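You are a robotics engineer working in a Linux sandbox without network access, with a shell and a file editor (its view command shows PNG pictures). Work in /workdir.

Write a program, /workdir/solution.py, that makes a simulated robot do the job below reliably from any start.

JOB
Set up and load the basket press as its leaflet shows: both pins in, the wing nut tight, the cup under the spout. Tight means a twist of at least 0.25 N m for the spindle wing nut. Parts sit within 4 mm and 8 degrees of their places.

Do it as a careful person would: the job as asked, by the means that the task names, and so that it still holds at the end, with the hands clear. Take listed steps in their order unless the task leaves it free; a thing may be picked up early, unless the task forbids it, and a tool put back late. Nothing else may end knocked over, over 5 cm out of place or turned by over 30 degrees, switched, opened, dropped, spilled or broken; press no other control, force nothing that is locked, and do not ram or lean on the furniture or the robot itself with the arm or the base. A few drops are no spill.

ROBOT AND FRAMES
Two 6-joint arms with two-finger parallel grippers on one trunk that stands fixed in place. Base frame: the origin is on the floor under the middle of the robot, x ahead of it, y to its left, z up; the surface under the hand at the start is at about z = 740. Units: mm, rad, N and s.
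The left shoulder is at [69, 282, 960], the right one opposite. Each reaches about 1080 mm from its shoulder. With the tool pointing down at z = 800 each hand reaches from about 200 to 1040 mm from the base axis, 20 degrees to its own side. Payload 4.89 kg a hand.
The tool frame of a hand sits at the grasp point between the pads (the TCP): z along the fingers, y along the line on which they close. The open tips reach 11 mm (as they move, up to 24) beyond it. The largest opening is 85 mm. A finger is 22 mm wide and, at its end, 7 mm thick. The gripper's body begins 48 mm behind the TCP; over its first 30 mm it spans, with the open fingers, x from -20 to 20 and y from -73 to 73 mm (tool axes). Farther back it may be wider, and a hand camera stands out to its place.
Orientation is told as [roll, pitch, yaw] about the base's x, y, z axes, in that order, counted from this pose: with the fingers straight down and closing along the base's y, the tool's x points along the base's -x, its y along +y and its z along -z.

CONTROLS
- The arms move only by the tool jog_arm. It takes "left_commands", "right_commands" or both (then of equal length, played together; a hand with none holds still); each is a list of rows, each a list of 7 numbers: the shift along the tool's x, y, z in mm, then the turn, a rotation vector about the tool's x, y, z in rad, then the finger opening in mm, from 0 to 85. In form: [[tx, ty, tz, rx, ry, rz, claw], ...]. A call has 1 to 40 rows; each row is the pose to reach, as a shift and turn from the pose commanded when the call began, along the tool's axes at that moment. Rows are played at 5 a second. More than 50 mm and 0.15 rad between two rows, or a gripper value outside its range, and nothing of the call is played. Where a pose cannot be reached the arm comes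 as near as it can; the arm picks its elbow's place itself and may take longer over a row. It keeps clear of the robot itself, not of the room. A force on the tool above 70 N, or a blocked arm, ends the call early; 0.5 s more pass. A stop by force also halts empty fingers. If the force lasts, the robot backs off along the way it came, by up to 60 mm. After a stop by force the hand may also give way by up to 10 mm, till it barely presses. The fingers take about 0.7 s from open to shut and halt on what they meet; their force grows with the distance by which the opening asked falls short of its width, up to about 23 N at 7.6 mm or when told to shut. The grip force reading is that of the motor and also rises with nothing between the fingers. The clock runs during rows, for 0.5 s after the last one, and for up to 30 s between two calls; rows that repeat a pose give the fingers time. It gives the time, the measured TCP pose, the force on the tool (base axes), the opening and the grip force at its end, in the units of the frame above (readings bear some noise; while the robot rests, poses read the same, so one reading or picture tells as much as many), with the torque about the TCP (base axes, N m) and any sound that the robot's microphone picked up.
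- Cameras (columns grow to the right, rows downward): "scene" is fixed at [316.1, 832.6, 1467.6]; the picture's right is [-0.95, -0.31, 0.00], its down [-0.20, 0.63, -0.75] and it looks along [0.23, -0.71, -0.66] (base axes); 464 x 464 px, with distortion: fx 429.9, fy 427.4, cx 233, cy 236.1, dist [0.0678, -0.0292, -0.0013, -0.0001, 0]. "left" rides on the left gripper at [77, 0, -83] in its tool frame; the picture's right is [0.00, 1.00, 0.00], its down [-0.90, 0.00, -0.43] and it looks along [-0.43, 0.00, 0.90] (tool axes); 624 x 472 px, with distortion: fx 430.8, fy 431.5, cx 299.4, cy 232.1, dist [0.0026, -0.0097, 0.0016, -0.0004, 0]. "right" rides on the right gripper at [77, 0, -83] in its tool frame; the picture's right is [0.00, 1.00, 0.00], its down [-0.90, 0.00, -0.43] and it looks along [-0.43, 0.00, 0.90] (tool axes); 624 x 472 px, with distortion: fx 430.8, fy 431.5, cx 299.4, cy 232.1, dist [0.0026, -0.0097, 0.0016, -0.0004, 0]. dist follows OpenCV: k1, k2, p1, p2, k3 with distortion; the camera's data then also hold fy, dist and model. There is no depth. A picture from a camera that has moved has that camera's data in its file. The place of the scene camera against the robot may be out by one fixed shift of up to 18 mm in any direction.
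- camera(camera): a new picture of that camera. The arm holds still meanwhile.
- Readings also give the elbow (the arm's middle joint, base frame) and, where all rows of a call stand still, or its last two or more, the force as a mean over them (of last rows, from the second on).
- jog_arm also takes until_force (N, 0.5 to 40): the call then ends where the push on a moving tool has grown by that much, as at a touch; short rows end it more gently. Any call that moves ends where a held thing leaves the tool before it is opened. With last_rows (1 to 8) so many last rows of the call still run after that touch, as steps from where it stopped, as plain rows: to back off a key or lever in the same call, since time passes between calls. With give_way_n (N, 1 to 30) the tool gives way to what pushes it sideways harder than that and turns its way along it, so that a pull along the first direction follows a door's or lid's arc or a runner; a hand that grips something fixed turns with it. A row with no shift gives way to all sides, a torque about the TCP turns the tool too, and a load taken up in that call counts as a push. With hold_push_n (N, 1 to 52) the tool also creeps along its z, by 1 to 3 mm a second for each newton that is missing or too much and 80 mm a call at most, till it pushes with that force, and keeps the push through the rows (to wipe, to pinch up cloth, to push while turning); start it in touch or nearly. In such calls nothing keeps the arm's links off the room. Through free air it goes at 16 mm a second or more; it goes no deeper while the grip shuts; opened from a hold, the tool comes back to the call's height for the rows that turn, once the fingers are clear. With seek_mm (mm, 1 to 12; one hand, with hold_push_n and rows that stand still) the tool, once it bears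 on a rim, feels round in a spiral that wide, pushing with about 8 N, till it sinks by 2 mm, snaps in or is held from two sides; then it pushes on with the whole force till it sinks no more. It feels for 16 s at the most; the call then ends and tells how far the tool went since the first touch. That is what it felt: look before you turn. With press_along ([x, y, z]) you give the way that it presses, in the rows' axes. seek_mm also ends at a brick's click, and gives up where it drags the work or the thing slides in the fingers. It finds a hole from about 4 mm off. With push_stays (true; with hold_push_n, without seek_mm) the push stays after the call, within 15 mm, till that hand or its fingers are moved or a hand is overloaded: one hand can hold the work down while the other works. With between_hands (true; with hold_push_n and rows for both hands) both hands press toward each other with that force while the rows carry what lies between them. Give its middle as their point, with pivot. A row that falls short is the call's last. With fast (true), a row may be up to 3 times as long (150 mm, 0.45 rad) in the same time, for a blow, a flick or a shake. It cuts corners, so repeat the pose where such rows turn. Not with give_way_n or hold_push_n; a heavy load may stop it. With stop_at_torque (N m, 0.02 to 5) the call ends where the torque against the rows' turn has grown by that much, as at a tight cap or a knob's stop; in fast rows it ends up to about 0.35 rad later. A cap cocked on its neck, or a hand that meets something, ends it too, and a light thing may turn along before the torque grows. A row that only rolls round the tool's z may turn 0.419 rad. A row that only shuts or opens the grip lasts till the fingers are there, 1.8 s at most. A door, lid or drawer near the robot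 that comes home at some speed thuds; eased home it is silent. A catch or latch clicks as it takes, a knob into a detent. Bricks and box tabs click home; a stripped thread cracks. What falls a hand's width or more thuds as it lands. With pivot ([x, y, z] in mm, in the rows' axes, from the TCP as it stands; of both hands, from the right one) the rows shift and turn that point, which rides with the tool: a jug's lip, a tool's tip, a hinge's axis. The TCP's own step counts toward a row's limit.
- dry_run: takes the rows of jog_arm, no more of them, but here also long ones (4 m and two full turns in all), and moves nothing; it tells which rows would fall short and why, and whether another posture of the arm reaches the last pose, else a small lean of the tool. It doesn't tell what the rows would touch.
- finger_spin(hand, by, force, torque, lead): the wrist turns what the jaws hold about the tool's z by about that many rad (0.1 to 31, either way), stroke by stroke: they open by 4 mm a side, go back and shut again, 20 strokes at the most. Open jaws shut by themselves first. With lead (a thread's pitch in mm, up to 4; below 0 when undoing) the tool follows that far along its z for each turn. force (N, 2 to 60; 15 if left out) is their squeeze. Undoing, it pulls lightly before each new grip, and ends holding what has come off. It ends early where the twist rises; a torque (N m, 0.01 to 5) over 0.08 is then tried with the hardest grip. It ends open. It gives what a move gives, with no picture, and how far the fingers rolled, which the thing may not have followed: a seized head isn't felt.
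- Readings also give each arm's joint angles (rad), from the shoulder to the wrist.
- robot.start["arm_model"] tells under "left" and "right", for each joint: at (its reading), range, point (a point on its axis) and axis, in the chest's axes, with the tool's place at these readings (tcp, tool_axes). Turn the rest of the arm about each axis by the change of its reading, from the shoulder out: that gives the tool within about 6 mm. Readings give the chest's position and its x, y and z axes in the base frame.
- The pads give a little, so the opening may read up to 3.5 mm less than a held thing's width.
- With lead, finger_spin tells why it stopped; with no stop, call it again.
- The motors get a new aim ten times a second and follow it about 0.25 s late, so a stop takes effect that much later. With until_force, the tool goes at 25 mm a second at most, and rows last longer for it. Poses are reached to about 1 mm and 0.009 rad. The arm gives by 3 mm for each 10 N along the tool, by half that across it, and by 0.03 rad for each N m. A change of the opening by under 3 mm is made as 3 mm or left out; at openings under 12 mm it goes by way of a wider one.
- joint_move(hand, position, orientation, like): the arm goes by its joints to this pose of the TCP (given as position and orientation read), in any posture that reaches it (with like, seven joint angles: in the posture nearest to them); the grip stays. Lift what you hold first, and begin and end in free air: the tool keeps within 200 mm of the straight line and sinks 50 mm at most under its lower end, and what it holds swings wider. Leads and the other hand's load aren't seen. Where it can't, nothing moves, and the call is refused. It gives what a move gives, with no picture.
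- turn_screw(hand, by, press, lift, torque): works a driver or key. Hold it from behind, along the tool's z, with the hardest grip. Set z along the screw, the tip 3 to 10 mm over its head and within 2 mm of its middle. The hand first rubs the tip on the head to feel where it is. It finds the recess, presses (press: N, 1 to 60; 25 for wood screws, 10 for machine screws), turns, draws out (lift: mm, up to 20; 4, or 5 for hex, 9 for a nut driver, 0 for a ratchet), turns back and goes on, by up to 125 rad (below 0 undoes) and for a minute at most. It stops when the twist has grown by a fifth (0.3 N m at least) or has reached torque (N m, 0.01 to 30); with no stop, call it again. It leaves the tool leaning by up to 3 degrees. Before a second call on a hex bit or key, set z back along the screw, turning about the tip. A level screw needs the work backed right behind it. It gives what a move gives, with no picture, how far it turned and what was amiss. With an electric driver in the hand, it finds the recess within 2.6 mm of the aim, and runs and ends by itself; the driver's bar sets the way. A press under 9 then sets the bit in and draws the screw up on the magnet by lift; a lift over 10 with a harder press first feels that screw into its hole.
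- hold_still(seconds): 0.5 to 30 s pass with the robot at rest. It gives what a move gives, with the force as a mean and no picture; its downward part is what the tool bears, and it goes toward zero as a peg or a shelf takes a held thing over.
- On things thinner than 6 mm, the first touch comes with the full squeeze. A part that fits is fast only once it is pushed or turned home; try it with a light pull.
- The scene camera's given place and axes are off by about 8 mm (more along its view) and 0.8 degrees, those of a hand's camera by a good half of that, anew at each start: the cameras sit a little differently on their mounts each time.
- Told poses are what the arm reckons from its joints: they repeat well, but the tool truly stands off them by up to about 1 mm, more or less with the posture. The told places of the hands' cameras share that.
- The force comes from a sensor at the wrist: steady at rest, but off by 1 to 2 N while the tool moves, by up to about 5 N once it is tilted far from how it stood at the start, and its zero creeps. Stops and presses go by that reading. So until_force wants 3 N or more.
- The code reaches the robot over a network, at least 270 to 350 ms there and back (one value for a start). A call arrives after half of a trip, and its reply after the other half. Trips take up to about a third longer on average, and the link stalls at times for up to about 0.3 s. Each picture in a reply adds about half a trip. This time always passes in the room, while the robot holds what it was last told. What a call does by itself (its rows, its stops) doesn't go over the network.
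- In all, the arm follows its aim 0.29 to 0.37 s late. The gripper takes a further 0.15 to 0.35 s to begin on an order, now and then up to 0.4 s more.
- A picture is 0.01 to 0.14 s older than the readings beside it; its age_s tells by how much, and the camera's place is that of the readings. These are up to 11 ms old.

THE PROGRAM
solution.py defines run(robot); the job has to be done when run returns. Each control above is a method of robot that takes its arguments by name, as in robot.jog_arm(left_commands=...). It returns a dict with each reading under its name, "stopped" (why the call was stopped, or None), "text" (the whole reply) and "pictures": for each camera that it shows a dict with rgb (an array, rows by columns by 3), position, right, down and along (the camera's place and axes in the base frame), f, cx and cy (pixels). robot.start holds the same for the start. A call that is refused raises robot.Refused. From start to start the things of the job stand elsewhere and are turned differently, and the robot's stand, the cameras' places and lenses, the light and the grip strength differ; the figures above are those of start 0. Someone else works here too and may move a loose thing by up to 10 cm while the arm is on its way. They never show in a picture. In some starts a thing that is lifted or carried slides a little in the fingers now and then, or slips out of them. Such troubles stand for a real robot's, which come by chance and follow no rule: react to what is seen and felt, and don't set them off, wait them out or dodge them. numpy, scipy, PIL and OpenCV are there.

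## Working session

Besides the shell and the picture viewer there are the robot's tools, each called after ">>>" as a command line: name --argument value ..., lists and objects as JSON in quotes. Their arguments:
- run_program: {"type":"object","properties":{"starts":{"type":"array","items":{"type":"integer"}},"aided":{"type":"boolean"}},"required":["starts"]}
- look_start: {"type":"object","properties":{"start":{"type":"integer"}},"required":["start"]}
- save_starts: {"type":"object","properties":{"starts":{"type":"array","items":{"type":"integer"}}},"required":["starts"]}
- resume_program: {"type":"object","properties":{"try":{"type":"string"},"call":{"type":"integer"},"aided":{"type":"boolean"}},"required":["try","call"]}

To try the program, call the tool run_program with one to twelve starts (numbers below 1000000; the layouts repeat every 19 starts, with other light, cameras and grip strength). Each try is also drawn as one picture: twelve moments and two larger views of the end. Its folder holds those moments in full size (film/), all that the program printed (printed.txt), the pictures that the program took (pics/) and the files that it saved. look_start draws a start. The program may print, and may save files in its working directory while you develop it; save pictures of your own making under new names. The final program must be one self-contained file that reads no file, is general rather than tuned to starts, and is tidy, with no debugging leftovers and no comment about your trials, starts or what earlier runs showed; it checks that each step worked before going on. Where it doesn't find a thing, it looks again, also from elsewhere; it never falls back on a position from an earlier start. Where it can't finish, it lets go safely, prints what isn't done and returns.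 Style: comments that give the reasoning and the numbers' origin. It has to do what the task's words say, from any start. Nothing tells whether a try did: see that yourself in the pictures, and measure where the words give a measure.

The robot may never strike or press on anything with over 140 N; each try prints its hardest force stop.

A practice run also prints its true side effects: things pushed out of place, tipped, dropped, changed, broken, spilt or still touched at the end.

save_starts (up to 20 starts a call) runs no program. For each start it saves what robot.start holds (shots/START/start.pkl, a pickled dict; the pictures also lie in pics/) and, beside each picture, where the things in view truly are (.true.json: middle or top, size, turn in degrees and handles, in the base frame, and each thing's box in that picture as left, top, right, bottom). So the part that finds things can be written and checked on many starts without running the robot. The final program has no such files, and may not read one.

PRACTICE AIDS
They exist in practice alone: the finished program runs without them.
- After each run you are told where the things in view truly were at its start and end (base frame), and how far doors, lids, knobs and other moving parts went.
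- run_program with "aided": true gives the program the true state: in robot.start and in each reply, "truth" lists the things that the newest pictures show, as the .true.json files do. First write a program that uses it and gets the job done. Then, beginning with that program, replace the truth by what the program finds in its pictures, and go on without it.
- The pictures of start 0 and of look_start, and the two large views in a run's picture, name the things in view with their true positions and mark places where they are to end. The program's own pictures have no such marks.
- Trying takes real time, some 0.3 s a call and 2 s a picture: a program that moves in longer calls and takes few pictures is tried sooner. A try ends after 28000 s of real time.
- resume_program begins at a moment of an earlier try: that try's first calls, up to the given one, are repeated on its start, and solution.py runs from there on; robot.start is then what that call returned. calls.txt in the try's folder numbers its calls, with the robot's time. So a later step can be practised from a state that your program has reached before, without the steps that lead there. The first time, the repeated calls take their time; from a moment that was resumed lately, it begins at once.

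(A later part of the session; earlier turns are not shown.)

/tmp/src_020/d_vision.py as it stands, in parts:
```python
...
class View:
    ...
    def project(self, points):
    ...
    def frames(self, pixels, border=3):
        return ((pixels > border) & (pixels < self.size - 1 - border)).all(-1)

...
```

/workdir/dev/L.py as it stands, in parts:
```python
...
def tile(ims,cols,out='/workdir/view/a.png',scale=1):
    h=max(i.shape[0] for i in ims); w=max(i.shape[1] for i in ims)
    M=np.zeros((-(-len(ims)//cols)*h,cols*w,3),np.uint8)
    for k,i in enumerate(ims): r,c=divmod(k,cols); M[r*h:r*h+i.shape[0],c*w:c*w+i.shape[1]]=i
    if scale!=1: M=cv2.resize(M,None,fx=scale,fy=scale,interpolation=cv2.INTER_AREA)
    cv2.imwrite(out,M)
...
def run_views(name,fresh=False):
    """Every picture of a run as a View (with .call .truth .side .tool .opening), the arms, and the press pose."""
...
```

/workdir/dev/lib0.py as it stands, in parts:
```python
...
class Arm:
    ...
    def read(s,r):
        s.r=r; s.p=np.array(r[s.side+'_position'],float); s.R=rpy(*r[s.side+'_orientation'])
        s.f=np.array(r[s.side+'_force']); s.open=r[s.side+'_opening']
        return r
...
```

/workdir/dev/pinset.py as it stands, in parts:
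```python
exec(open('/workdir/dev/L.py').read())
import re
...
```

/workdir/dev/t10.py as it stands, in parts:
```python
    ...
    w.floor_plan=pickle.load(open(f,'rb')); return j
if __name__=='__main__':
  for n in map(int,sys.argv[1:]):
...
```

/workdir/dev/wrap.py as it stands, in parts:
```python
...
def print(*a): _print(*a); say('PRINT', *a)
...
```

```bash
cd /workdir; grep -v "\] fit" runs/026_start102/trace.txt | cut -c1-230 | sed -n '/===== 3/,$p' | head -40; echo; grep -v "\] fit" runs/026_start104/trace.txt | cut -c1-230 | sed -n '/===== 1/,$p' | grep -v see_again | head -70; cat dev/L.py
```

```text
[114 346s] ===== 3 second pin real 634s
[114 346s] choose second pin: move_over at [ 704. -344. 747.] right w14 cost 0.18 lean 20 G [-21.49 0. 14.33] [ 0. 110. 0.] (3.7s)
[118 358s] see_again [ 704.46 -343.9 746.96] (0.1s)
[123 368s] see_hold [ 704.88 -344.24 837.17] slide [-0.29 -0.84 0.02] [0.26 0.1 0.06] (0.1s)
[123 368s] take opening 13.6 squeeze 32.8 force [ 0.6 -0.2 -1.1] (0.3s)
[125 373s] see_hold [ 531.07 -139.24 826.81] slide [-0.37 -0.38 -0.13] [ 0.36 -0.31 -0.28] (0.1s)
[127 380s] jog_arm right 9 {'until_force': 4} [ 552.7 -139.5 769.7] F [ 1.2 0.3 -0.4] T [ 0.01 0.17 -0.02] op 13.6 33.3 stopped in row 9 (right hand): the force on the tool changed by as muc
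[127 380s] touch_down 1.08 force [ 1.2 0.3 -0.4] (0.0s)
[129 383s] choose second pin: bring at [ 530. -140. 747.] left w14 cost 0.05 lean 10 G [-20.76 0. 11.97] [137.89 0. 115.7 ] (0.7s)
[134 401s] see_again [ 530.67 -140.11 746.95] (0.1s)
[139 411s] see_hold [ 530.19 -140.35 837.54] slide [0.81 0.57 0.51] [-0.12 -2.05 0.11] (0.1s)
[139 411s] take opening 14.0 squeeze 32.5 force [-0.2 -0.7 -1.2] (0.8s)
[140 414s] jog_arm left 35 {} [571.6 -68.3 905.8] F [ 0.3 -1. -1.1] T [ 0.12 0.1 -0.09] op 0.0 25.2 stopped in row 9 (left hand): the held thing left the tool; the comman heard: thud
[140 414s] PRINT second pin: the pin slipped out of the fingers
[147 443s] see_again [413.65 -15.06 747.14] (0.1s)
[147 443s] see_again [687.87 -81.84 751.14] (0.1s)
[147 443s] see_again [ 715.56 -254.51 751.09] (0.1s)
[147 443s] see_again [ 572.49 -285.83 752.84] (0.1s)
[147 443s] find pin [((0.44), ([721., 156., 765.]), 180), ((0.37), ([734., 148., 747.]), 90), ((0.32), ([689., 180., 765.]), 180)]
[154 469s] find pin [((0.09), ([717., 155., 765.]), 180), ((0.08), ([700., 167., 747.]), 90), ((0.08), ([741., 137., 765.]), 180)]
[154 469s] examine pin [688.66 180.3 764.79] missing 1 last [ 572.49 -285.83 739.84] [ 0. 0. 34.06] (1.2s)
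[160 490s] find pin [((0.12), ([732., 114., 747.]), 90), ((0.1), ([705., 169., 747.]), 90), ((0.08), ([720., 155., 765.]), 180)]
[160 490s] examine pin [721.47 156.09 764.79] missing 1 last [ 572.49 -285.83 739.84] [ 0. 0. 34.06] (1.0s)
[167 519s] find pin [((0.25), ([691., -46., 747.]), 90), ((0.08), ([718., -35., 765.]), 180), ((0.06), ([ 718., -107., 765.]), 180)]
[167 519s] examine pin [694.35 -46.52 747.04] missing 1 last [ 572.49 -285.83 739.84] [ 0. 0. 34.06] (1.2s)
[167 519s] review [552.11 -78.72 890.16] (6.1s)
[185 565s] find pin [((0.41), ([ 886., -528., 765.]), 180), ((0.28), ([ 899., -530., 765.]), 180), ((0.25), ([495., 521., 765.]), 180)]
[191 591s] find pin [((0.21), ([ 894., -528., 765.]), 180), ((0.21), ([ 873., -458., 765.]), 180), ((0.16), ([ 886., -522., 765.]), 180)]
[191 591s] examine pin [ 886.49 -528.41 764.79] missing 1 last [ 572.49 -285.83 739.84] [ 0. 0. 34.06] (0.9s)
[198 615s] find pin [((0.11), ([722., 651., 765.]), 180), ((0.1), ([695., 610., 747.]), 90), ((0.09), ([725., 580., 747.]), 90)]
[198 615s] examine pin [690.5 615.87 747.04] missing 1 last [ 572.49 -285.83 739.84] [ 0. 0. 34.06] (1.1s)
[223 669s] find pin [((0.42), ([696., -46., 747.]), 90), ((0.4), ([ 889., -526., 765.]), 180), ((0.4), ([ 888., -531., 765.]), 180)]
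[229 692s] find pin [((0.24), ([690., -46., 747.]), 90), ((0.11), ([719., -35., 765.]), 180), ((0.08), ([731., -4., 747.]), 90)]
[229 692s] examine pin [696.02 -45.54 747.04] missing 1 last [ 572.49 -285.83 739.84] [ 0. 0. 34.06] (1.0s)
[236 716s] find pin [((0.16), ([ 894., -530., 765.]), 180), ((0.15), ([ 891., -527., 765.]), 180), ((0.14), ([ 884., -455., 765.]), 180)]
[236 716s] examine pin [ 889.46 -526.06 764.79] missing 1 last [ 572.49 -285.83 739.84] [ 0. 0. 34.06] (1.1s)
[242 734s] find pin [((0.17), ([ 892., -527., 765.]), 180), ((0.15), ([ 885., -530., 765.]), 180), ((0.13), ([ 897., -524., 765.]), 180)]
[242 734s] examine pin [ 888.13 -530.89 764.79] missing 1 last [ 572.49 -285.83 739.84] [ 0. 0. 34.06] (0.9s)
[242 734s] PRINT Stopped: a pin was not found
[243 741s] PRINT Not done: second pin, back mash bag, front mash bag, back board, front board, first block, second block, thrust plate, wing nut, cup

[69 222s] ===== 1 silver-hooped half real 522s
[69 222s] choose silver-hooped half: bring at [363. 429. 776.] left w7.5 cost 1.15 lean 36 G [55.99 9.88 83.47] [ -87.21 -120.03 -28.33] (1.8s)
[75 240s] jog_arm left 8 {} [375.1 457.7 913.8] F [ 0.2 0. -0.6] T [0.01 0.05 0.03] op 0.0 25.9 stopped in row 8 (left hand): the held thing left the tool; the comman
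[75 240s] PRINT silver-hooped half: the silver-hooped half slipped out of the fingers
[81 254s] find silver-hooped half [((0.27), ([385., 505., 774.]), 90), ((0.1), ([529., 200., 774.]), 90), ((0.09), ([152., 132., 776.]), 0)]
[87 280s] find silver-hooped half [((0.2), ([386., 505., 774.]), 90), ((0.19), ([401., 500., 774.]), 90), ((0.06), ([413., 500., 771.]), 79)]
[87 280s] examine silver-hooped half [385.48 505.4 774.32] missing 1 last [396.33 -10.56 739.84] [ 0. 0. 149.68] (6.5s)
[87 280s] review [363.23 428.04 866.2 ] (16.5s)
[104 324s] find silver-hooped half [((0.39), ([387., 505., 774.]), 90), ((0.19), ([633., 657., 776.]), 0), ((0.17), ([645., 665., 774.]), 90)]
[111 376s] find silver-hooped half [((0.26), ([386., 505., 774.]), 90), ((0.07), ([405., 508., 771.]), 79), ((0.07), ([465., 476., 774.]), 90)]
[111 376s] examine silver-hooped half [386.88 504.53 774.32] missing 0 last [380.21 469.12 798.44] [-49.5 81.79 59.79] (6.9s)
[111 376s] search silver-hooped half (35.6s)
[111 376s] choose silver-hooped half: bring at [389. 504. 773.] left w7.5 cost 1.63 lean 59 G [26.7 50.19 83.47] [153.6 -49.91 49.91] (0.1s)
[111 376s] choose silver-hooped half: bring at [389. 504. 773.] left w7.5 cost 1.63 lean 59 G [26.7 50.19 83.47] [153.6 -49.91 49.91] (35.7s)
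[121 410s] see_hold [390.18 504.46 862.95] slide [ 0.93 -1.55 1.23] [-1.18 -0.44 -1.32] (0.2s)
[121 410s] take opening 8.0 squeeze 31.8 force [ 1.1 0. -1.7] (0.6s)
[123 420s] see_hold [603.08 112.07 988.43] slide [0.83 0.12 1.34] [-0.27 0.6 -2.2 ] (0.2s)
[126 428s] see_hold [603.78 110.87 849.31] slide [0.84 0.42 1.26] [ 0.15 0.16 -2.43] (0.2s)
[128 432s] jog_arm left 3 {'until_force': 5} [604.3 59. 897.2] F [ 0.1 -0.7 0.9] T [ 0.03 -0.04 0. ] op 6.4 31.2 stopped in row 3 (left hand): the force on the tool changed by as much
[128 432s] seat silver-hooped half False (0.0s)
[131 436s] see_hold [604.46 109.52 988.98] slide [0.88 0.49 1.26] [ 0.66 -0.04 -2.65] (0.2s)
[134 445s] see_hold [604.66 109.96 849.78] slide [0.81 0.34 1.17] [ 0.51 -0.21 -2.59] (0.2s)
[136 448s] jog_arm left 3 {'until_force': 5} [604.7 57.9 897.4] F [ 0. -0.8 0.8] T [ 0.02 -0.04 -0.01] op 6.4 31.1 stopped in row 3 (left hand): the force on the tool changed by as much
[136 448s] seat silver-hooped half False (0.0s)
[139 452s] see_hold [604.72 110.44 988.6 ] slide [0.84 0.35 1.2 ] [ 0.48 -0.2 -2.69] (0.2s)
[142 461s] see_hold [604.52 110.87 849.68] slide [0.96 0.12 1.27] [ 0.43 -0.32 -2.66] (0.2s)
[144 465s] jog_arm left 3 {'until_force': 5} [604.8 58.8 897.3] F [ 0.5 -0.9 1.2] T [ 0.01 -0.05 0.01] op 6.4 30.9 stopped in row 3 (left hand): the force on the tool changed by as much
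[144 465s] seat silver-hooped half False (0.0s)
[146 469s] PRINT silver-hooped half: the silver-hooped half does not go into its place
[148 475s] see_hold [ 370. -180.97 855.51] slide [0.8 0.83 1.19] [-0.09 -0.09 -2.21] (0.2s)
[150 482s] jog_arm left 9 {'until_force': 4} [ 333. -144.8 831.2] F [2. 1.1 2.8] T [-0.2 0.4 -0.07] op 6.4 30.8 stopped in row 6 (left hand): the force on the tool changed by as much
[150 482s] touch_down 7.37 force [2. 1.1 2.8] (0.0s)
[152 485s] put_aside (0.4s)
[158 503s] review [607.36 110.15 838.29] (0.8s)
[158 503s] choose silver-hooped half: bring at [ 370. -180. 776.] left w7.5 cost 1.15 lean 36 G [55.99 9.88 83.47] [ -87.21 -120.03 -28.33] (2.6s)
[165 522s] see_hold [ 368.05 -180.57 866.81] slide [-0.19 0.3 0.17] [ 0.21 -0.2 2.27] (0.1s)
[165 522s] take opening 7.6 squeeze 31.8 force [ 0.5 -0.9 -1.6] (0.3s)
[167 528s] see_hold [604.48 109.97 988. ] slide [-0.73 1.29 -0.23] [ 0.39 -0.16 2.49] (0.2s)
[170 537s] see_hold [603.21 110.71 849.59] slide [-0.71 1.17 -0.2 ] [ 0.55 -0.14 2.43] (0.1s)
[174 544s] jog_arm left 5 {'until_force': 4} [578.6 99.4 889.2] F [ 0.8 -0.1 0.3] T [ 0.08 0.07 -0.03] op 7.6 32.2 stopped in row 5 (left hand): the force on the tool changed by as much
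[174 544s] touch_down 0.33 force [ 0.8 -0.1 0.3] (0.0s)
[174 544s] seat silver-hooped half True (0.0s)
[178 550s] measure silver-hooped half [ 1.01 -0.21 0.15] [-0.03 0.06 0.06] err 1.1mm 0.1deg (0.3s)
[178 550s] sits silver-hooped half True (0.3s)
[179 552s] ===== 2 first pin real 898s
[179 552s] choose first pin: bring at [ 818. -183. 747.] right w14 cost 0.18 lean 20 G [-21.49 0. 14.33] [147.45 0. 103.24] (0.6s)
[189 580s] see_hold [ 819.78 -182.67 836.97] slide [ 0.34 -0.42 -0.31] [-0.01 -1.58 -0.26] (0.1s)
[189 580s] take opening 14.0 squeeze 31.8 force [ 0.3 -0.4 -1.2] (0.4s)
[190 583s] jog_arm right 23 {} [ 783.1 -164.5 896.8] F [-0.1 -1.4 1.2] T [ 0.16 0.02 -0.01] op 0.0 22.7 stopped in row 6 (right hand): the held thing left the tool; the comma heard: thud
[190 583s] PRINT first pin: the pin slipped out of the fingers
[196 602s] find pin [((0.25), ([551., -25., 765.]), 180), ((0.18), ([ 864., -369., 747.]), 90), ((0.18), ([ 878., -417., 747.]), 90)]
[202 621s] find pin [((0.11), ([515., -2., 747.]), 90), ((0.08), ([537., -34., 765.]), 180), ((0.06), ([484., -1., 765.]), 180)]
[202 621s] examine pin [550.68 -25.19 764.79] missing 1 last [633.39 110.37 805.8 ] [ 0.09 0.05 -179.9 ] (0.9s)
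[202 621s] review [ 795.9 -148.41 873.61] (3.3s)
[202 621s] choose first pin: bring at [536. -17. 748.] right w14 cost 0.18 lean 21 G [-21.49 0. 14.33] [147.45 0. 103.24] (0.4s)
[211 640s] see_hold [535.8 -16.69 837.16] slide [-0.1 0.76 0.06] [-0.17 -0.49 0.28] (0.1s)
[211 640s] take opening 14.0 squeeze 31.6 force [-0.2 -1.6 0.4] (0.3s)
[213 648s] see_hold [633.32 31.76 978.29] slide [-0.08 -0.48 -0.07] [ 0.06 -1.14 0.63] (0.1s)
[213 648s] measure black-hooped half [-0.66 0.64 0.07] [-0. -0.02 -0.06] err 0.9mm 0.1deg (0.2s)
[213 648s] measure silver-hooped half [ 1.08 -0.22 0.14] [-0.03 0.04 0.13] err 1.1mm 0.1deg (0.3s)
[216 655s] see_hold [634.8 33.06 897.45] slide [-0.49 -0.85 -0.3 ] [ 0.07 -0.8 -0.35] (0.1s)
[216 655s] measure black-hooped half [-0.29 0.51 0.2 ] [ 0.01 -0.04 0.19] err 0.7mm 0.2deg (0.3s)
[216 655s] measure silver-hooped half [ 1.03 -0.25 0.08] [-0.04 -0.01 0.17] err 1.0mm 0.2deg (0.4s)
[218 665s] jog_arm right 34 {'until_force': 7} [650.8 17.4 881.8] F [ 0.1 -5.2 7.7] T [-0.22 -0.47 -0.37] op 14.0 31.8 stopped in row 32 (right hand): the force on the tool changed by as mu
[218 665s] thread_pin True left 0.2 force [ 0.1 -5.2 7.7] (0.0s)
[218 665s] seat first pin True (0.0s)
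[222 671s] measure first pin [-0.12 0.34 0.04] [ -0.01 -0.01 135. ] err 0.4mm 0.0deg (0.2s)
[222 671s] sits first pin True (0.2s)
[223 673s] ===== 3 second pin real 1005s
[241 717s] find pin [((0.4), ([ 889., -480., 765.]), 180), ((0.31), ([ 373., -675., 765.]), 180), ((0.27), ([ 885., -477., 765.]), 180)]
# load the sources into one namespace, plus helpers for offline work
import pickle,glob,json,sys,time,os
for _f in sorted(glob.glob('/workdir/src/[a-z]_*.py')): exec(compile(open(_f).read(),_f,'exec'))
np.set_printoptions(precision=2,suppress=True,linewidth=170)
Z66=np.zeros((6,6))
def load_survey(n):
    L=pickle.load(open(f'/workdir/dev/surv/{n}.pkl','rb'))
    lens={s:Lens() for s in('left','right','scene')}
    views=[View(l['pic'],lens[l['side']],Z66,[(FINGER,l['tool']@T) for T in finger_poses(85)] if 'tool' in l else []) for l in L]
    truth={}
    for f in glob.glob(f'/workdir/shots/{n}/pics/*.true.json'):
        for t in json.load(open(f))['things']: truth[(t['name'],tuple(t['centre']))]=t
    for l in L:
        for t in l['truth'] or []: truth[(t['name'],tuple(t['centre']))]=t
    return views,lens,list(truth.values())
def draw(view,items,scale=1):
    im=cv2.resize(np.clip(view.image,0,255).astype(np.uint8)[...,::-1],None,fx=scale,fy=scale,interpolation=cv2.INTER_CUBIC).copy()
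    for shape,T in items:
        idx=shape.seen_from(apply(inv(T),view.eye))
        for p in view.project(apply(T,shape.points[idx])):
            if abs(p).max()<5000: cv2.circle(im,tuple(np.rint((p+.5)*scale-.5).astype(int).tolist()),0 if scale<2 else 1,(0,255,0),-1)
    return im
def tile(ims,cols,out='/workdir/view/a.png',scale=1):
    h=max(i.shape[0] for i in ims); w=max(i.shape[1] for i in ims)
    M=np.zeros((-(-len(ims)//cols)*h,cols*w,3),np.uint8)
    for k,i in enumerate(ims): r,c=divmod(k,cols); M[r*h:r*h+i.shape[0],c*w:c*w+i.shape[1]]=i
    if scale!=1: M=cv2.resize(M,None,fx=scale,fy=scale,interpolation=cv2.INTER_AREA)
    cv2.imwrite(out,M)
def calibrated_survey(n):
    views,lens,truth=load_survey(n)
    P,offs=pickle.load(open('/workdir/dev/surv/cal.pkl','rb'))[n]
    for k in lens: lens[k].offset=offs[k]
    return views,lens,truth,P
def true_pose(t):
    x,y,z=t['centre']; a=np.radians(t['yaw']); n=t['name']
    if 'half' in n and 'board' not in n: return flat(x,y,740,a+np.pi/2)@flat(-26)
    if 'bag' in n: return flat(x,y,740,a+np.pi/2)@flat(-25.5)
    if 'board' in n: return flat(x,y,740,a+np.pi/2)@flat(-25.5)
    if n=='press block': return flat(x,y,740,a-np.pi/2)
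    if n=='basket pin': return flat(x,y,z,a-np.pi/2)@pose(turn=(0,np.pi/2,0))@flat(z=7)
    return flat(x,y,740,a)
class _R: pass
def run_views(name,fresh=False):
    """Every picture of a run as a View (with .call .truth .side .tool .opening), the arms, and the press pose."""
    s,L=pickle.load(open(f'/workdir/runs/{name}/log.pkl','rb')); r=_R(); r.start=s; w=World(740.)
    arms={k:Arm(r,k,w) for k in('left','right')}; arms['left'].other,arms['right'].other=arms['right'],arms['left']
    out=[]
    for i,(n,k,rep) in enumerate(L):
        if n=='camera':
            a=arms[k['camera']]; v=View(rep['pictures'][a.side],a.lens,a.screws,a.fingers()+a.other.fingers())
            v.call,v.truth,v.side,v.told_tool,v.opening=i+1,rep.get('truth'),a.side,a.told,a.opening; out.append(v)
        elif rep:
            for a in arms.values(): a.note(rep)
    f=f'/workdir/runs/{name}/cal.pkl'
    if fresh or not os.path.exists(f):
        V=out[:22]; learn_wood(V[:12],740); P=Chart(V[:12],*AREA,740).matches(THE_PRESS,THE_PRESS.rests[0])[0]; P=fit(PRESS,P,V[:12],(5,5,0.01,1e-5,1e-5,0.04))[0]
        P,s1=calibrate(P,V[:12],(6,3,1.5)); P,s2=calibrate(P,V,(4,2,1,0)); pickle.dump((P,s1,s2,[vars(a.lens) for a in arms.values()]),open(f,'wb'))
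    P,s1,s2,ls=pickle.load(open(f,'rb'))
    for a,l in zip(arms.values(),ls): vars(a.lens).update(l)
    for v in out: v.tool=v.lens.correction(v.screws)@v.told_tool
    return out,arms,P,(s1,s2)
```

```bash
cd /workdir; grep -v "\] fit" runs/026_start103/trace.txt | cut -c1-230 | sed -n '/===== 6/,$p' | head -120
```

```text
[193 545s] ===== 6 back board real 872s
[193 545s] choose back board: bring at [322. -72. 747.] left w48 cost 0.47 lean 12 G [25. 27.65 25.38] [ 120.95 -120.95 12.71] (1.7s)
[195 552s] see_again [322.27 -72.42 747.08] (0.0s)
[199 563s] jog_arm left 8 {} [321.1 -99.6 855. ] F [ 0.2 -0.6 -0.2] T [ 0.1 0.05 -0.02] op 36.3 1.2 stopped in row 8 (left hand): the held thing left the tool; the comman
[200 563s] PRINT back board: the half-moon board does not lie in the fingers as it should
[201 570s] PRINT back board: the half-moon board slipped out of the fingers
[208 593s] see_again [379.72 65.09 751.08] (0.1s)
[208 593s] see_again [ 596.5 -147.83 751.48] (0.1s)
[208 593s] see_again [ 714.12 -204.69 751.02] (0.1s)
[208 593s] see_again [453.96 41.16 752.78] (0.1s)
[208 593s] find half-moon board [((0.55), ([ 231., -114., 747.]), 0), ((0.16), ([ 233., -279., 765.]), 90), ((0.16), ([ 208., -152., 747.]), 0)]
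[214 611s] find half-moon board [((0.69), ([ 231., -114., 747.]), 0), ((0.2), ([ 213., -114., 765.]), 90), ((0.07), ([ 200., -138., 765.]), 90)]
[214 611s] examine half-moon board [ 231.02 -114.44 747.08] missing 0 last [ 205.41 -112.65 740.08] [ 0. -0. -3.5] (1.4s)
[214 611s] review [ 490.34 -100.04 826.45] (4.3s)
[214 611s] choose back board: bring at [432. 238. 747.] left w48 cost 0.47 lean 12 G [ 25. -27.65 25.38] [-120.95 -120.95 -12.71] (1.4s)
[217 624s] see_again [431.36 238.21 747.08] (0.0s)
[222 635s] see_hold [431.69 239. 836.82] slide [-0.22 0.54 0.14] [-0.26 -0.15 0.06] (0.1s)
[222 635s] take opening 47.2 squeeze 28.4 force [ 0. 0. -1.2] (0.4s)
[224 640s] see_hold [660.79 111.58 960.96] slide [0.64 1.11 0.83] [ 0.32 -0.42 -0.87] (0.1s)
[227 646s] see_hold [661.82 111.43 890.1 ] slide [1.1 1.13 1.15] [ 0.48 -0.86 -1.14] (0.1s)
[229 650s] seat back board True (0.0s)
[233 656s] measure back board [ 0.24 -0.24 0.15] [-0.01 0.01 -1.27] err 0.8mm 1.3deg (0.6s)
[233 656s] sits back board True (0.6s)
[234 658s] ===== 7 front board real 970s
[234 658s] choose front board: bring at [ 231. -114. 747.] right w48 cost 0.47 lean 12 G [25. 27.65 25.38] [ 120.95 -120.95 12.71] (0.8s)
[237 670s] see_again [ 230.88 -114.38 747.08] (0.0s)
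[242 681s] see_hold [ 230.55 -114.87 837. ] slide [0.46 0.31 0.07] [-0.11 -0.06 0.26] (0.1s)
[242 681s] take opening 47.2 squeeze 28.5 force [-0.2 0.2 -1. ] (0.4s)
[244 688s] see_hold [607.83 112.22 959.26] slide [ 1.16 -1.43 0.88] [-0.25 1.32 -0.06] (0.1s)
[247 694s] see_hold [608.08 111.13 890.05] slide [ 1.02 -1.58 0.69] [-0.39 0.87 -0.2 ] (0.1s)
[249 698s] seat front board True (0.0s)
[253 703s] measure front board [-0.09 0.96 0.36] [ 0.02 0.01 -0.51] err 0.8mm 0.5deg (0.6s)
[253 703s] sits front board True (0.6s)
[254 706s] ===== 8 first block real 1011s
[254 706s] choose first block: bring at [ 824. -301. 753.] right w73.4 cost 0.07 lean 12 G [ 0. -0.14 25.24] [-120.95 -120.95 -12.71] (0.4s)
[256 710s] see_again [ 823.54 -300.81 752.79] (0.0s)
[261 721s] see_hold [ 823.17 -300.69 842.89] slide [0.48 0.37 0.03] [ 0.02 0.31 -0.31] (0.1s)
[261 721s] take opening 74.1 squeeze 28.8 force [ 0. -0.2 -0.8] (0.3s)
[263 728s] see_hold [632.45 131.14 964.95] slide [ 1.46 -0.79 0.84] [ 0.19 -0.13 0.09] (0.1s)
[266 734s] see_hold [634.3 130.14 896.03] slide [ 1.45 -1.28 0.85] [0.36 0.08 0.17] (0.1s)
[268 738s] jog_arm right 8 {'until_force': 4} [634.7 129.2 900.1] F [-0.5 0.6 1.4] T [-0.11 -0.02 0.01] op 74.1 29.3 stopped in row 7 (right hand): the force on the tool changed by as muc
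[268 738s] touch_down 2.54 force [-0.5 0.6 1.4] (0.0s)
[268 738s] seat first block True (0.0s)
[272 744s] measure first block [ 0.5 -0.04 3.52] [ 1.11 -1.56 0.41] err 3.5mm 2.0deg (0.2s)
[277 764s] measure first block [-0.29 -0.54 0.5 ] [0.76 0.06 0.12] err 0.9mm 0.8deg (0.5s)
[277 764s] sits first block True (1.1s)
[278 767s] ===== 9 second block real 1065s
[278 767s] choose second block: bring at [454. 41. 753.] left w73.4 cost 0.07 lean 12 G [ 0. -0.14 25.24] [-120.95 -120.95 -12.71] (0.4s)
[280 773s] see_again [454.2 41.88 752.78] (0.0s)
[285 784s] see_hold [453.79 41.99 842.67] slide [-0.1 0.59 0.74] [-0.01 0.71 -0.36] (0.1s)
[285 784s] take opening 74.1 squeeze 28.7 force [-0.3 -0.2 -0.8] (0.2s)
[286 787s] jog_arm left 17 {} [549.7 57. 960.8] F [ 0. 0.6 -0.5] T [-0.1 0.02 -0.02] op 35.1 1.9 stopped in row 9 (left hand): the held thing left the tool; the comman heard: thud
[286 787s] PRINT second block: the press block slipped out of the fingers
[292 806s] see_again [379.93 64.9 751.08] (0.1s)
[292 806s] see_again [ 596.54 -147.7 751.49] (0.1s)
[292 806s] find press block [((0.49), ([608., -16., 753.]), 0), ((0.36), ([501., 43., 750.]), 90), ((0.32), ([530., 13., 750.]), 90)]
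[299 839s] find press block [((0.23), ([609., -16., 753.]), 0), ((0.16), ([566., 13., 750.]), 90), ((0.11), ([557., -13., 750.]), 90)]
[299 839s] examine press block [608.44 -15.64 752.78] missing 1 last [635.06 109.14 857.94] [ -0.02 0.03 179.43] (1.9s)
[306 869s] find press block [((0.39), ([505., 53., 750.]), 90), ((0.24), ([506., 50., 753.]), 0), ((0.14), ([558., 85., 776.]), 90)]
[306 869s] examine press block [500.77 42.52 750.48] missing 0 last [515.64 50.3 745.04] [-64.79 -64.45 72.16] (2.2s)
[306 869s] review [549.1 57.54 948.54] (8.0s)
[306 869s] PRINT second block: no grasp was found for the press block
[312 893s] see_again [379.76 65.04 751.08] (0.1s)
[312 893s] see_again [ 596.58 -147.45 751.49] (0.1s)
[312 893s] see_again [ 714.54 -204.87 751. ] (0.1s)
[312 893s] see_again [502.25 47.97 752.38] (0.1s)
[312 893s] review [502.72 50.33 746.47] (0.7s)
[312 893s] choose second block: move_over at [502. 48. 752.] left w73.4 cost 0.81 lean 24 G [ 0. -13.92 17.39] [-92.79 -92.79 -50.38] (1.9s)
[316 902s] see_again [497.88 46.01 752.05] (0.1s)
[321 915s] PRINT second block: the press block is not between the pads
[327 935s] see_again [379.82 64.89 751.08] (0.1s)
[327 935s] see_again [ 596.66 -147.7 751.49] (0.1s)
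[327 935s] see_again [500.46 42.49 752.08] (0.1s)
[327 935s] review [497.88 46.01 752.05] (0.7s)
[327 935s] choose second block: move_over at [500. 42. 752.] left w73.4 cost 1.15 lean 36 G [ 0. -14.25 18.59] [-99.55 -99.55 -43.24] (2.0s)
[331 946s] see_again [499.34 44.51 751.88] (0.1s)
[331 946s] PRINT second block: the press block needs another grasp
[331 946s] choose second block: move_over at [499. 45. 752.] right w73.4 cost 1.60 lean 48 G [ 0. -14.58 17.82] [-101.46 101.46 41.05] (3.3s)
[336 966s] see_again [498.72 45.9 752.61] (0.1s)
[341 980s] PRINT second block: the press block is not between the pads
[348 1005s] see_again [379.88 64.83 751.08] (0.1s)
[348 1005s] see_again [ 596.52 -147.56 751.5 ] (0.1s)
[348 1005s] see_again [497.3 49.41 753.8 ] (0.1s)
[348 1005s] review [498.72 45.9 752.61] (1.0s)
[348 1005s] choose second block: pass_over at [497. 49. 754.] left w26.0 cost 0.87 lean 19 G [ 25.65 -22. 13. ] [-89.68 8.85 -8.85] (3.2s)
[352 1017s] see_again [504.33 49.68 753.98] (0.1s)
[352 1017s] PRINT second block: the press block needs another grasp
[352 1017s] PRINT second block: no grasp was found for the press block
[358 1040s] see_again [379.85 64.85 751.08] (0.1s)
[358 1040s] see_again [ 596.76 -147.66 751.5 ] (0.1s)
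[358 1040s] see_again [503.71 49.05 754.39] (0.1s)
[358 1040s] review [504.33 49.68 753.98] (0.6s)
[358 1040s] choose second block: pass_over at [504. 49. 754.] left w26.0 cost 0.81 lean 16 G [ 25.58 -22. 13. ] [-89.67 8.98 -8.98] (2.4s)
[362 1051s] see_again [504.59 49.77 753.88] (0.1s)
[362 1051s] PRINT second block: the press block needs another grasp
[362 1051s] choose second block: pass_over at [505. 50. 754.] left w73.4 cost 0.62 lean 12 G [ 0. -12.53 8.66] [-48.43 -48.43 -80.23] (1.3s)
[366 1060s] see_again [499.86 46.25 754.74] (0.1s)
[371 1072s] PRINT second block: the press block is not between the pads
[377 1092s] see_again [379.89 64.75 751.08] (0.1s)
[377 1092s] see_again [ 596.59 -147.77 751.5 ] (0.1s)
[377 1092s] see_again [500.09 42.92 755.07] (0.1s)
[377 1092s] review [499.86 46.25 754.74] (0.7s)
[377 1092s] choose second block: pass_over at [500. 43. 755.] right w73.4 cost 0.63 lean 12 G [ 0. -13.05 10.64] [-68.09 -68.09 -70.04] (3.7s)
[382 1113s] see_again [499.62 45.78 754.72] (0.1s)
[387 1126s] PRINT second block: the press block is not between the pads
[394 1154s] see_again [380.03 65.12 751.08] (0.1s)
[394 1154s] see_again [ 596.67 -147.76 751.51] (0.1s)
[394 1154s] see_again [499.46 49.81 754.56] (0.1s)
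[394 1154s] review [499.62 45.78 754.72] (0.8s)
[394 1154s] choose second block: pass_over at [499. 50. 755.] right w26.0 cost 0.84 lean 17 G [-28.52 -20.21 13. ] [ 1.62 126.54 126.54] (2.1s)
[399 1173s] see_again [500.63 43.35 754.8 ] (0.1s)
[404 1185s] PRINT second block: the press block is not between the pads
[411 1208s] see_again [379.81 64.85 751.08] (0.1s)
[411 1208s] see_again [ 596.36 -147.61 751.51] (0.1s)
[411 1208s] see_again [498.1 40.93 753.08] (0.1s)
[411 1208s] review [500.63 43.35 754.8 ] (1.0s)
[411 1208s] choose second block: pass_over at [498. 41. 753.] left w26.0 cost 0.84 lean 17 G [-30.67 -21.97 13. ] [-89.64 9.5 -9.5 ] (4.1s)
[415 1221s] see_again [502.12 45.73 753.57] (0.1s)
[420 1234s] PRINT second block: the press block is not between the pads
[426 1249s] see_again [379.7 64.77 751.08] (0.1s)
```

```bash
cd /workdir; cat > /tmp/x3.py <<'EOF'
exec(open('/workdir/dev/L.py').read())
def crop(v,p,r=70,size=320):
    c=v.project(np.array([p],float))[0]; s=r*v.focal[0]/np.linalg.norm(v.eye-p)
    M=np.array([[size/(2*s),0,size/2-c[0]*size/(2*s)],[0,size/(2*s),size/2-c[1]*size/(2*s)]])
    im=cv2.warpAffine(np.clip(v.image,0,255).astype(np.uint8)[...,::-1].copy(),M,(size,size),flags=cv2.INTER_CUBIC)
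    cv2.putText(im,f'{v.call}',(3,15),0,0.5,(0,255,255)); return im
if __name__=='__main__':
  ims=[]
  for run,p,calls in (('026_start102',(694,-47,755),(143,145,147,163,165,167)),('026_start103',(609,-15,758),(288,290,292,295,297,299)),('026_start103',(502,48,752),(302,304,306,316)),('026_start109',(513,-92,755),(106,108,110))):
    V,arms,P,_=run_views(run); print(run,[v.call for v in V if abs(v.call-calls[0])<25])
    vs=[v for v in V if calls[0]-1<=v.call<=calls[-1]+1 and v.frames(v.project(np.array([p],float)))[0]]
    vs=vs[:2]+vs[-2:]
    ims+=[crop(v,np.array(p,float)) for v in vs]
  tile(ims,4)
EOF
python /tmp/x3.py
```

```text
026_start102 [123, 125, 132, 134, 139, 143, 145, 147, 150, 152, 154, 156, 158, 160, 163, 165, 167]
026_start103 [266, 272, 275, 277, 280, 285, 288, 290, 292, 295, 297, 299, 302, 304, 306, 308, 310, 312]
026_start103 [280, 285, 288, 290, 292, 295, 297, 299, 302, 304, 306, 308, 310, 312, 314, 316, 323, 325]
026_start109 [82, 85, 93, 96, 98, 103, 106, 108, 110, 113, 115, 117, 119, 124, 126]
```

View /workdir/view/a.png

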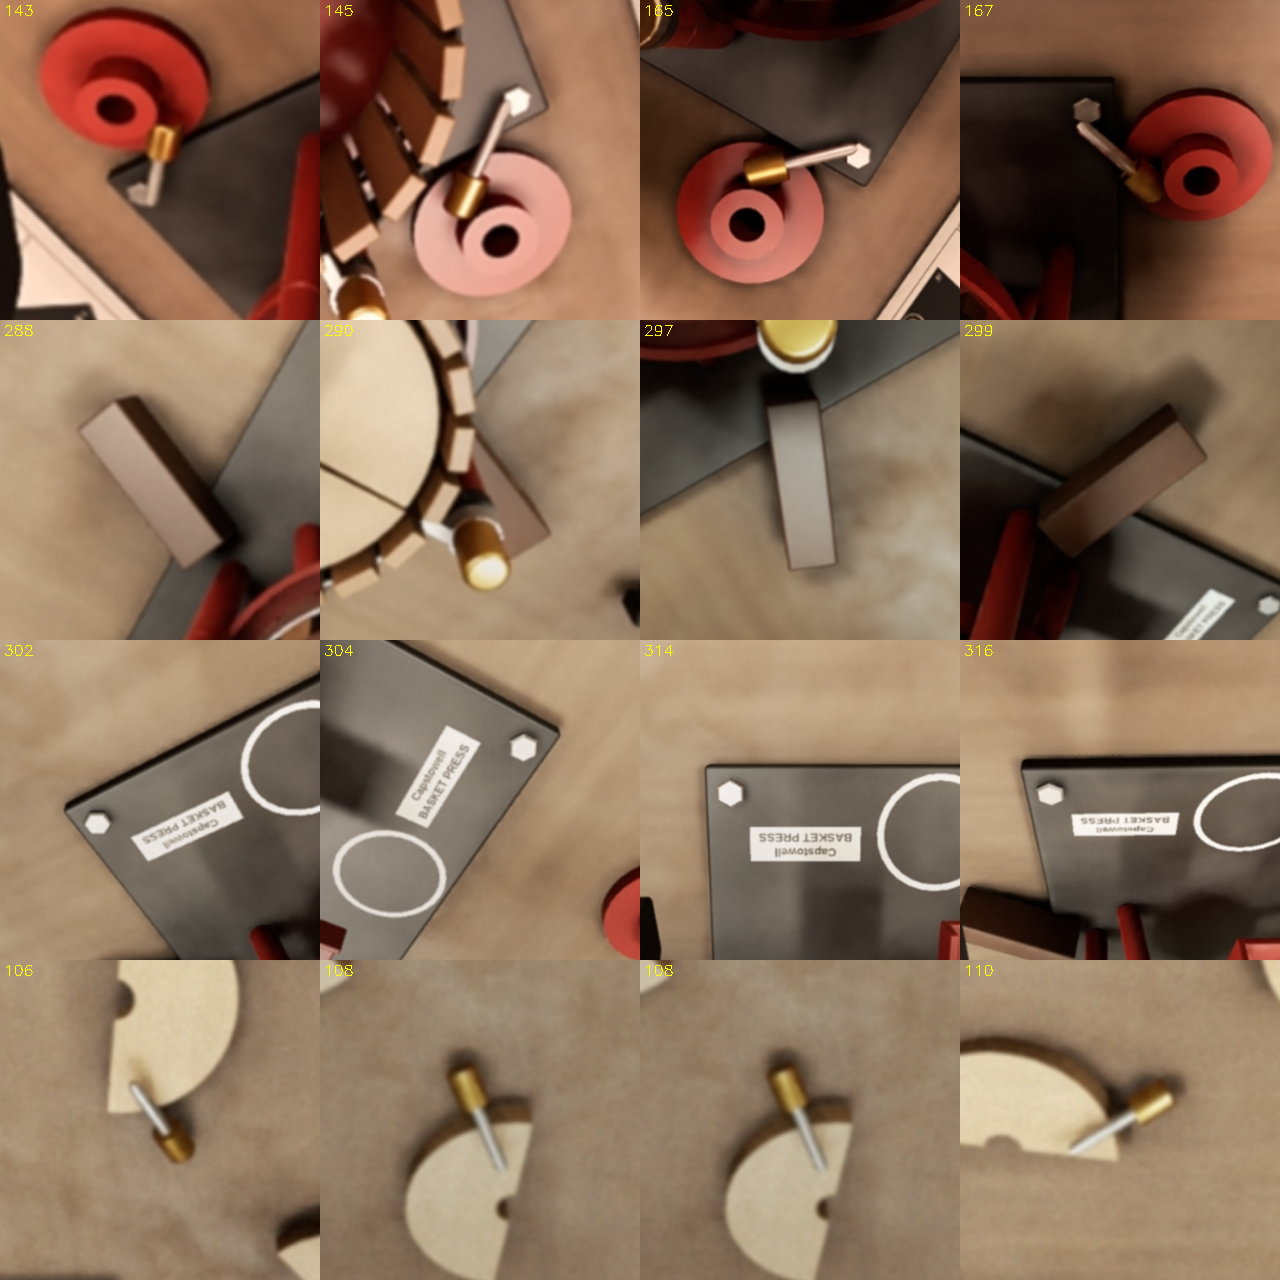

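```bash
cd /workdir; grep -v "\] fit" runs/026_start104/trace.txt | cut -c1-230 | sed -n '/===== 3/,$p' | head -30; cat > /tmp/x4.py <<'EOF'
exec(open('/workdir/dev/L.py').read())
V,arms,P,_=run_views('026_start104')
p=np.array([[790,-150,745.]])
vs=[v for v in V if v.call>190 and v.frames(v.project(p),40)[0]]
print([v.call for v in vs])
ims=[]
for v in vs[:3]+vs[-3:]:
    im=np.clip(v.image,0,255).astype(np.uint8)[...,::-1].copy(); cv2.putText(im,str(v.call),(3,15),0,.6,(0,255,255)); cv2.circle(im,tuple(v.project(p)[0].astype(int).tolist()),4,(0,255,0),1); ims.append(im)
tile(ims,2)
EOF
python /tmp/x4.py
```

```text
[223 673s] ===== 3 second pin real 1005s
[241 717s] find pin [((0.4), ([ 889., -480., 765.]), 180), ((0.31), ([ 373., -675., 765.]), 180), ((0.27), ([ 885., -477., 765.]), 180)]
[247 739s] find pin [((0.14), ([ 887., -473., 765.]), 180), ((0.04), ([ 883., -493., 747.]), 90), ((0.04), ([ 887., -535., 747.]), 90)]
[247 739s] examine pin [ 888.84 -480.21 764.79] missing 1 last [633.38 110.42 805.72] [ -0.01 0.07 -179.79] (1.0s)
[273 795s] find pin [((0.33), ([ 889., -480., 765.]), 180), ((0.3), ([495., 571., 765.]), 180), ((0.29), ([ 366., -670., 765.]), 180)]
[279 822s] find pin [((0.15), ([ 891., -475., 765.]), 180), ((0.04), ([ 903., -415., 765.]), 180), ((0.04), ([ 886., -533., 747.]), 90)]
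[279 822s] examine pin [ 888.67 -480.14 764.79] missing 1 last [633.38 110.42 805.72] [ -0.01 0.07 -179.79] (1.0s)
[279 822s] PRINT Stopped: a pin was not found
[280 830s] PRINT Not done: second pin, back mash bag, front mash bag, back board, front board, first block, second block, thrust plate, wing nut, cup
[280 830s] end, real 1149s cpu 161s
[192, 194, 196, 230, 239, 241, 256, 267, 269]
```

View /workdir/view/a.png

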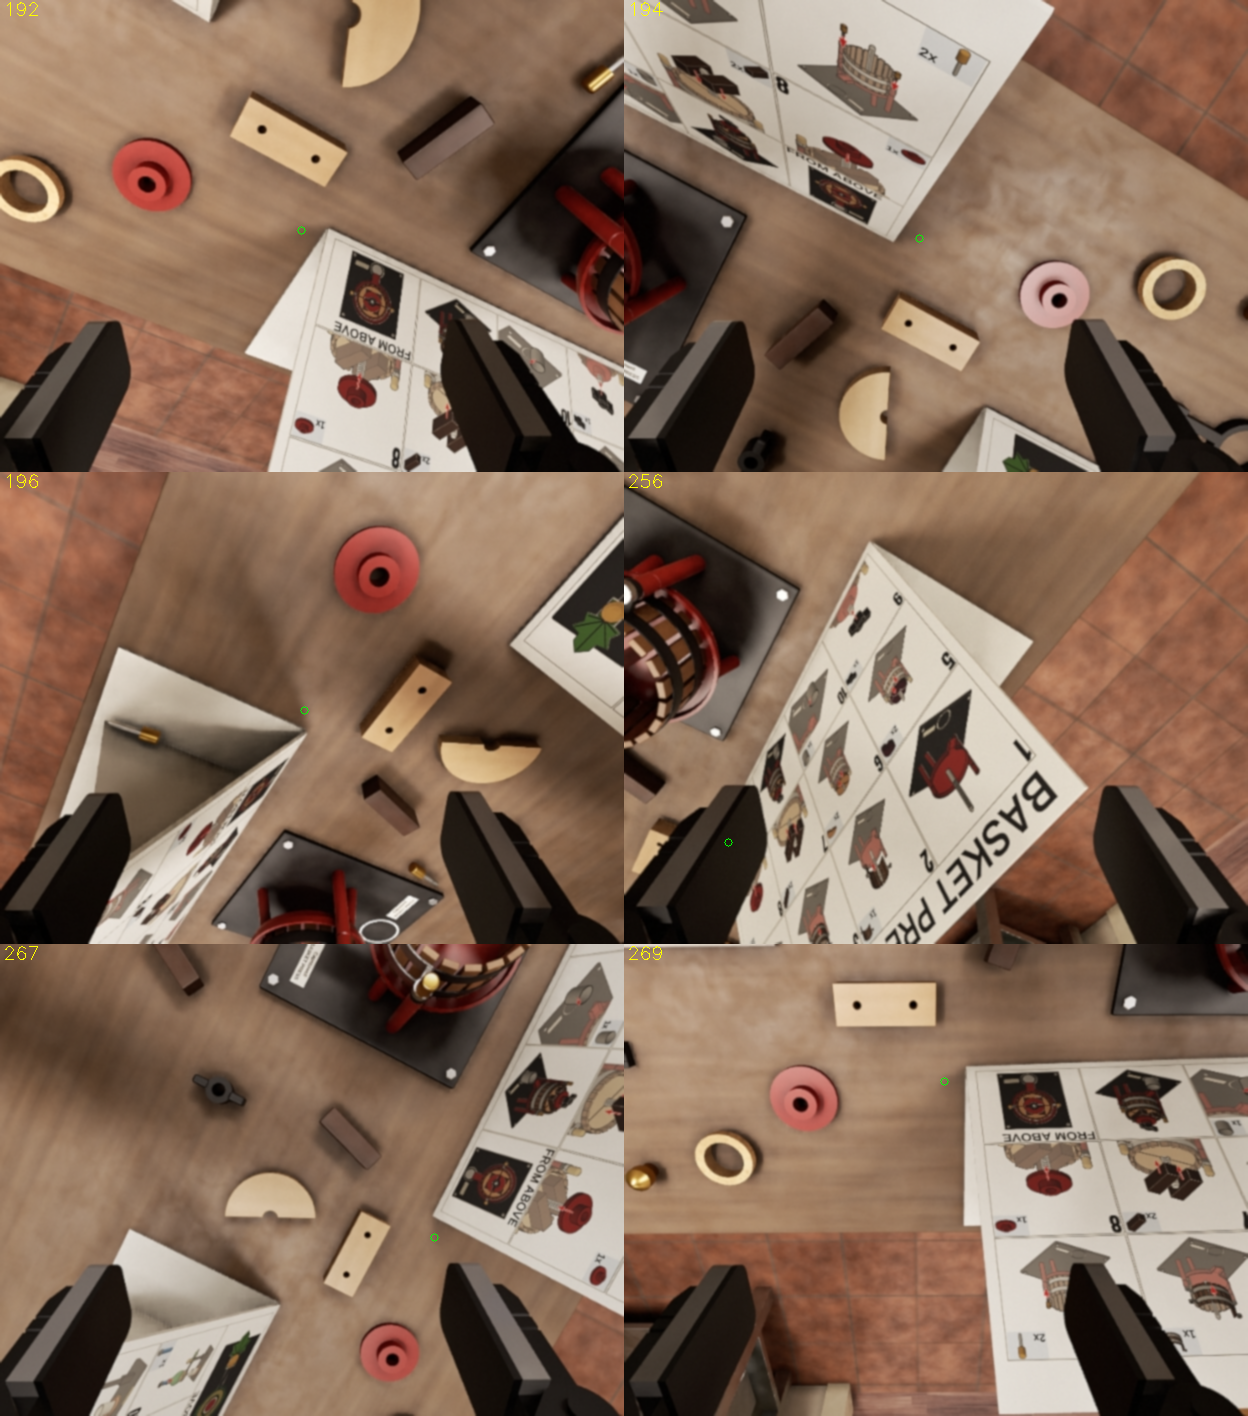

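```bash
cd /workdir; for r in runs/0*; do f=$r/printed.txt; [ -f $f ] && n=$(grep -c "slipped out" $f) && [ "$n" != 0 ] && echo "$(basename $r): $(grep 'slipped out' $f | sed 's/.*: the //; s/ slipped.*//' | tr '\n' ',') => $(tail -1 $f | cut -c1-50)"; done; ls -d runs/0* | wc -l; for r in runs/0*; do [ -f $r/state12.pkl -o -f $r/state0.pkl ] && echo -n "$(basename $r) "; done
```

```text
015_start22: cup, => [421 1086s] end, real 1278s cpu 130s
015_start28: black-hooped half,silver-hooped half, => [143 420s] end, real 586s cpu 88s
016_start38: press block, => 
016_start42: black-hooped half,mash bag,press block, => Not done: second block, thrust plate, wing nut, cu
016_start46: half-moon board, => 
016_start48: pin, => Not done: wing nut, cup
016_start53: half-moon board, => Not done: wing nut, cup
020_start67: mash bag, => The press is set up and loaded.
020_start71: cup, => The press is set up and loaded.
020_start77: black-hooped half,cup, => Not done: front mash bag
020_start82: pin, => The press is set up and loaded.
026_start102: pin, => Not done: second pin, back mash bag, front mash ba
026_start103: half-moon board,press block, => Not done: second block, thrust plate, wing nut, cu
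026_start104: silver-hooped half,pin, => Not done: second pin, back mash bag, front mash ba
026_start109: pin, => Not done: second pin, back mash bag, front mash ba
100
009_start0 010_start3 010_start4 010_start7 014_start3 015_start19 015_start20 015_start21 015_start22 015_start23 015_start24 015_start25 015_start26 015_start27 015_start28 015_start29 015_start30 016_start38 016_start41 016_start42 016_start45 016_start46 016_start47 016_start48 016_start49 016_start51 016_start53 016_start54 017_start57 017_start60 017_start61 017_start64 019_start76 020_start65 020_start67 020_start69 020_start70 020_start71 020_start74 020_start75 020_start77 020_start78 020_start81 020_start82 024_start78 025_start96 026_start101 026_start102 026_start103 026_start104 026_start105 026_start106 026_start107 026_start108 026_start109 026_start97 026_start98 026_start99 
```

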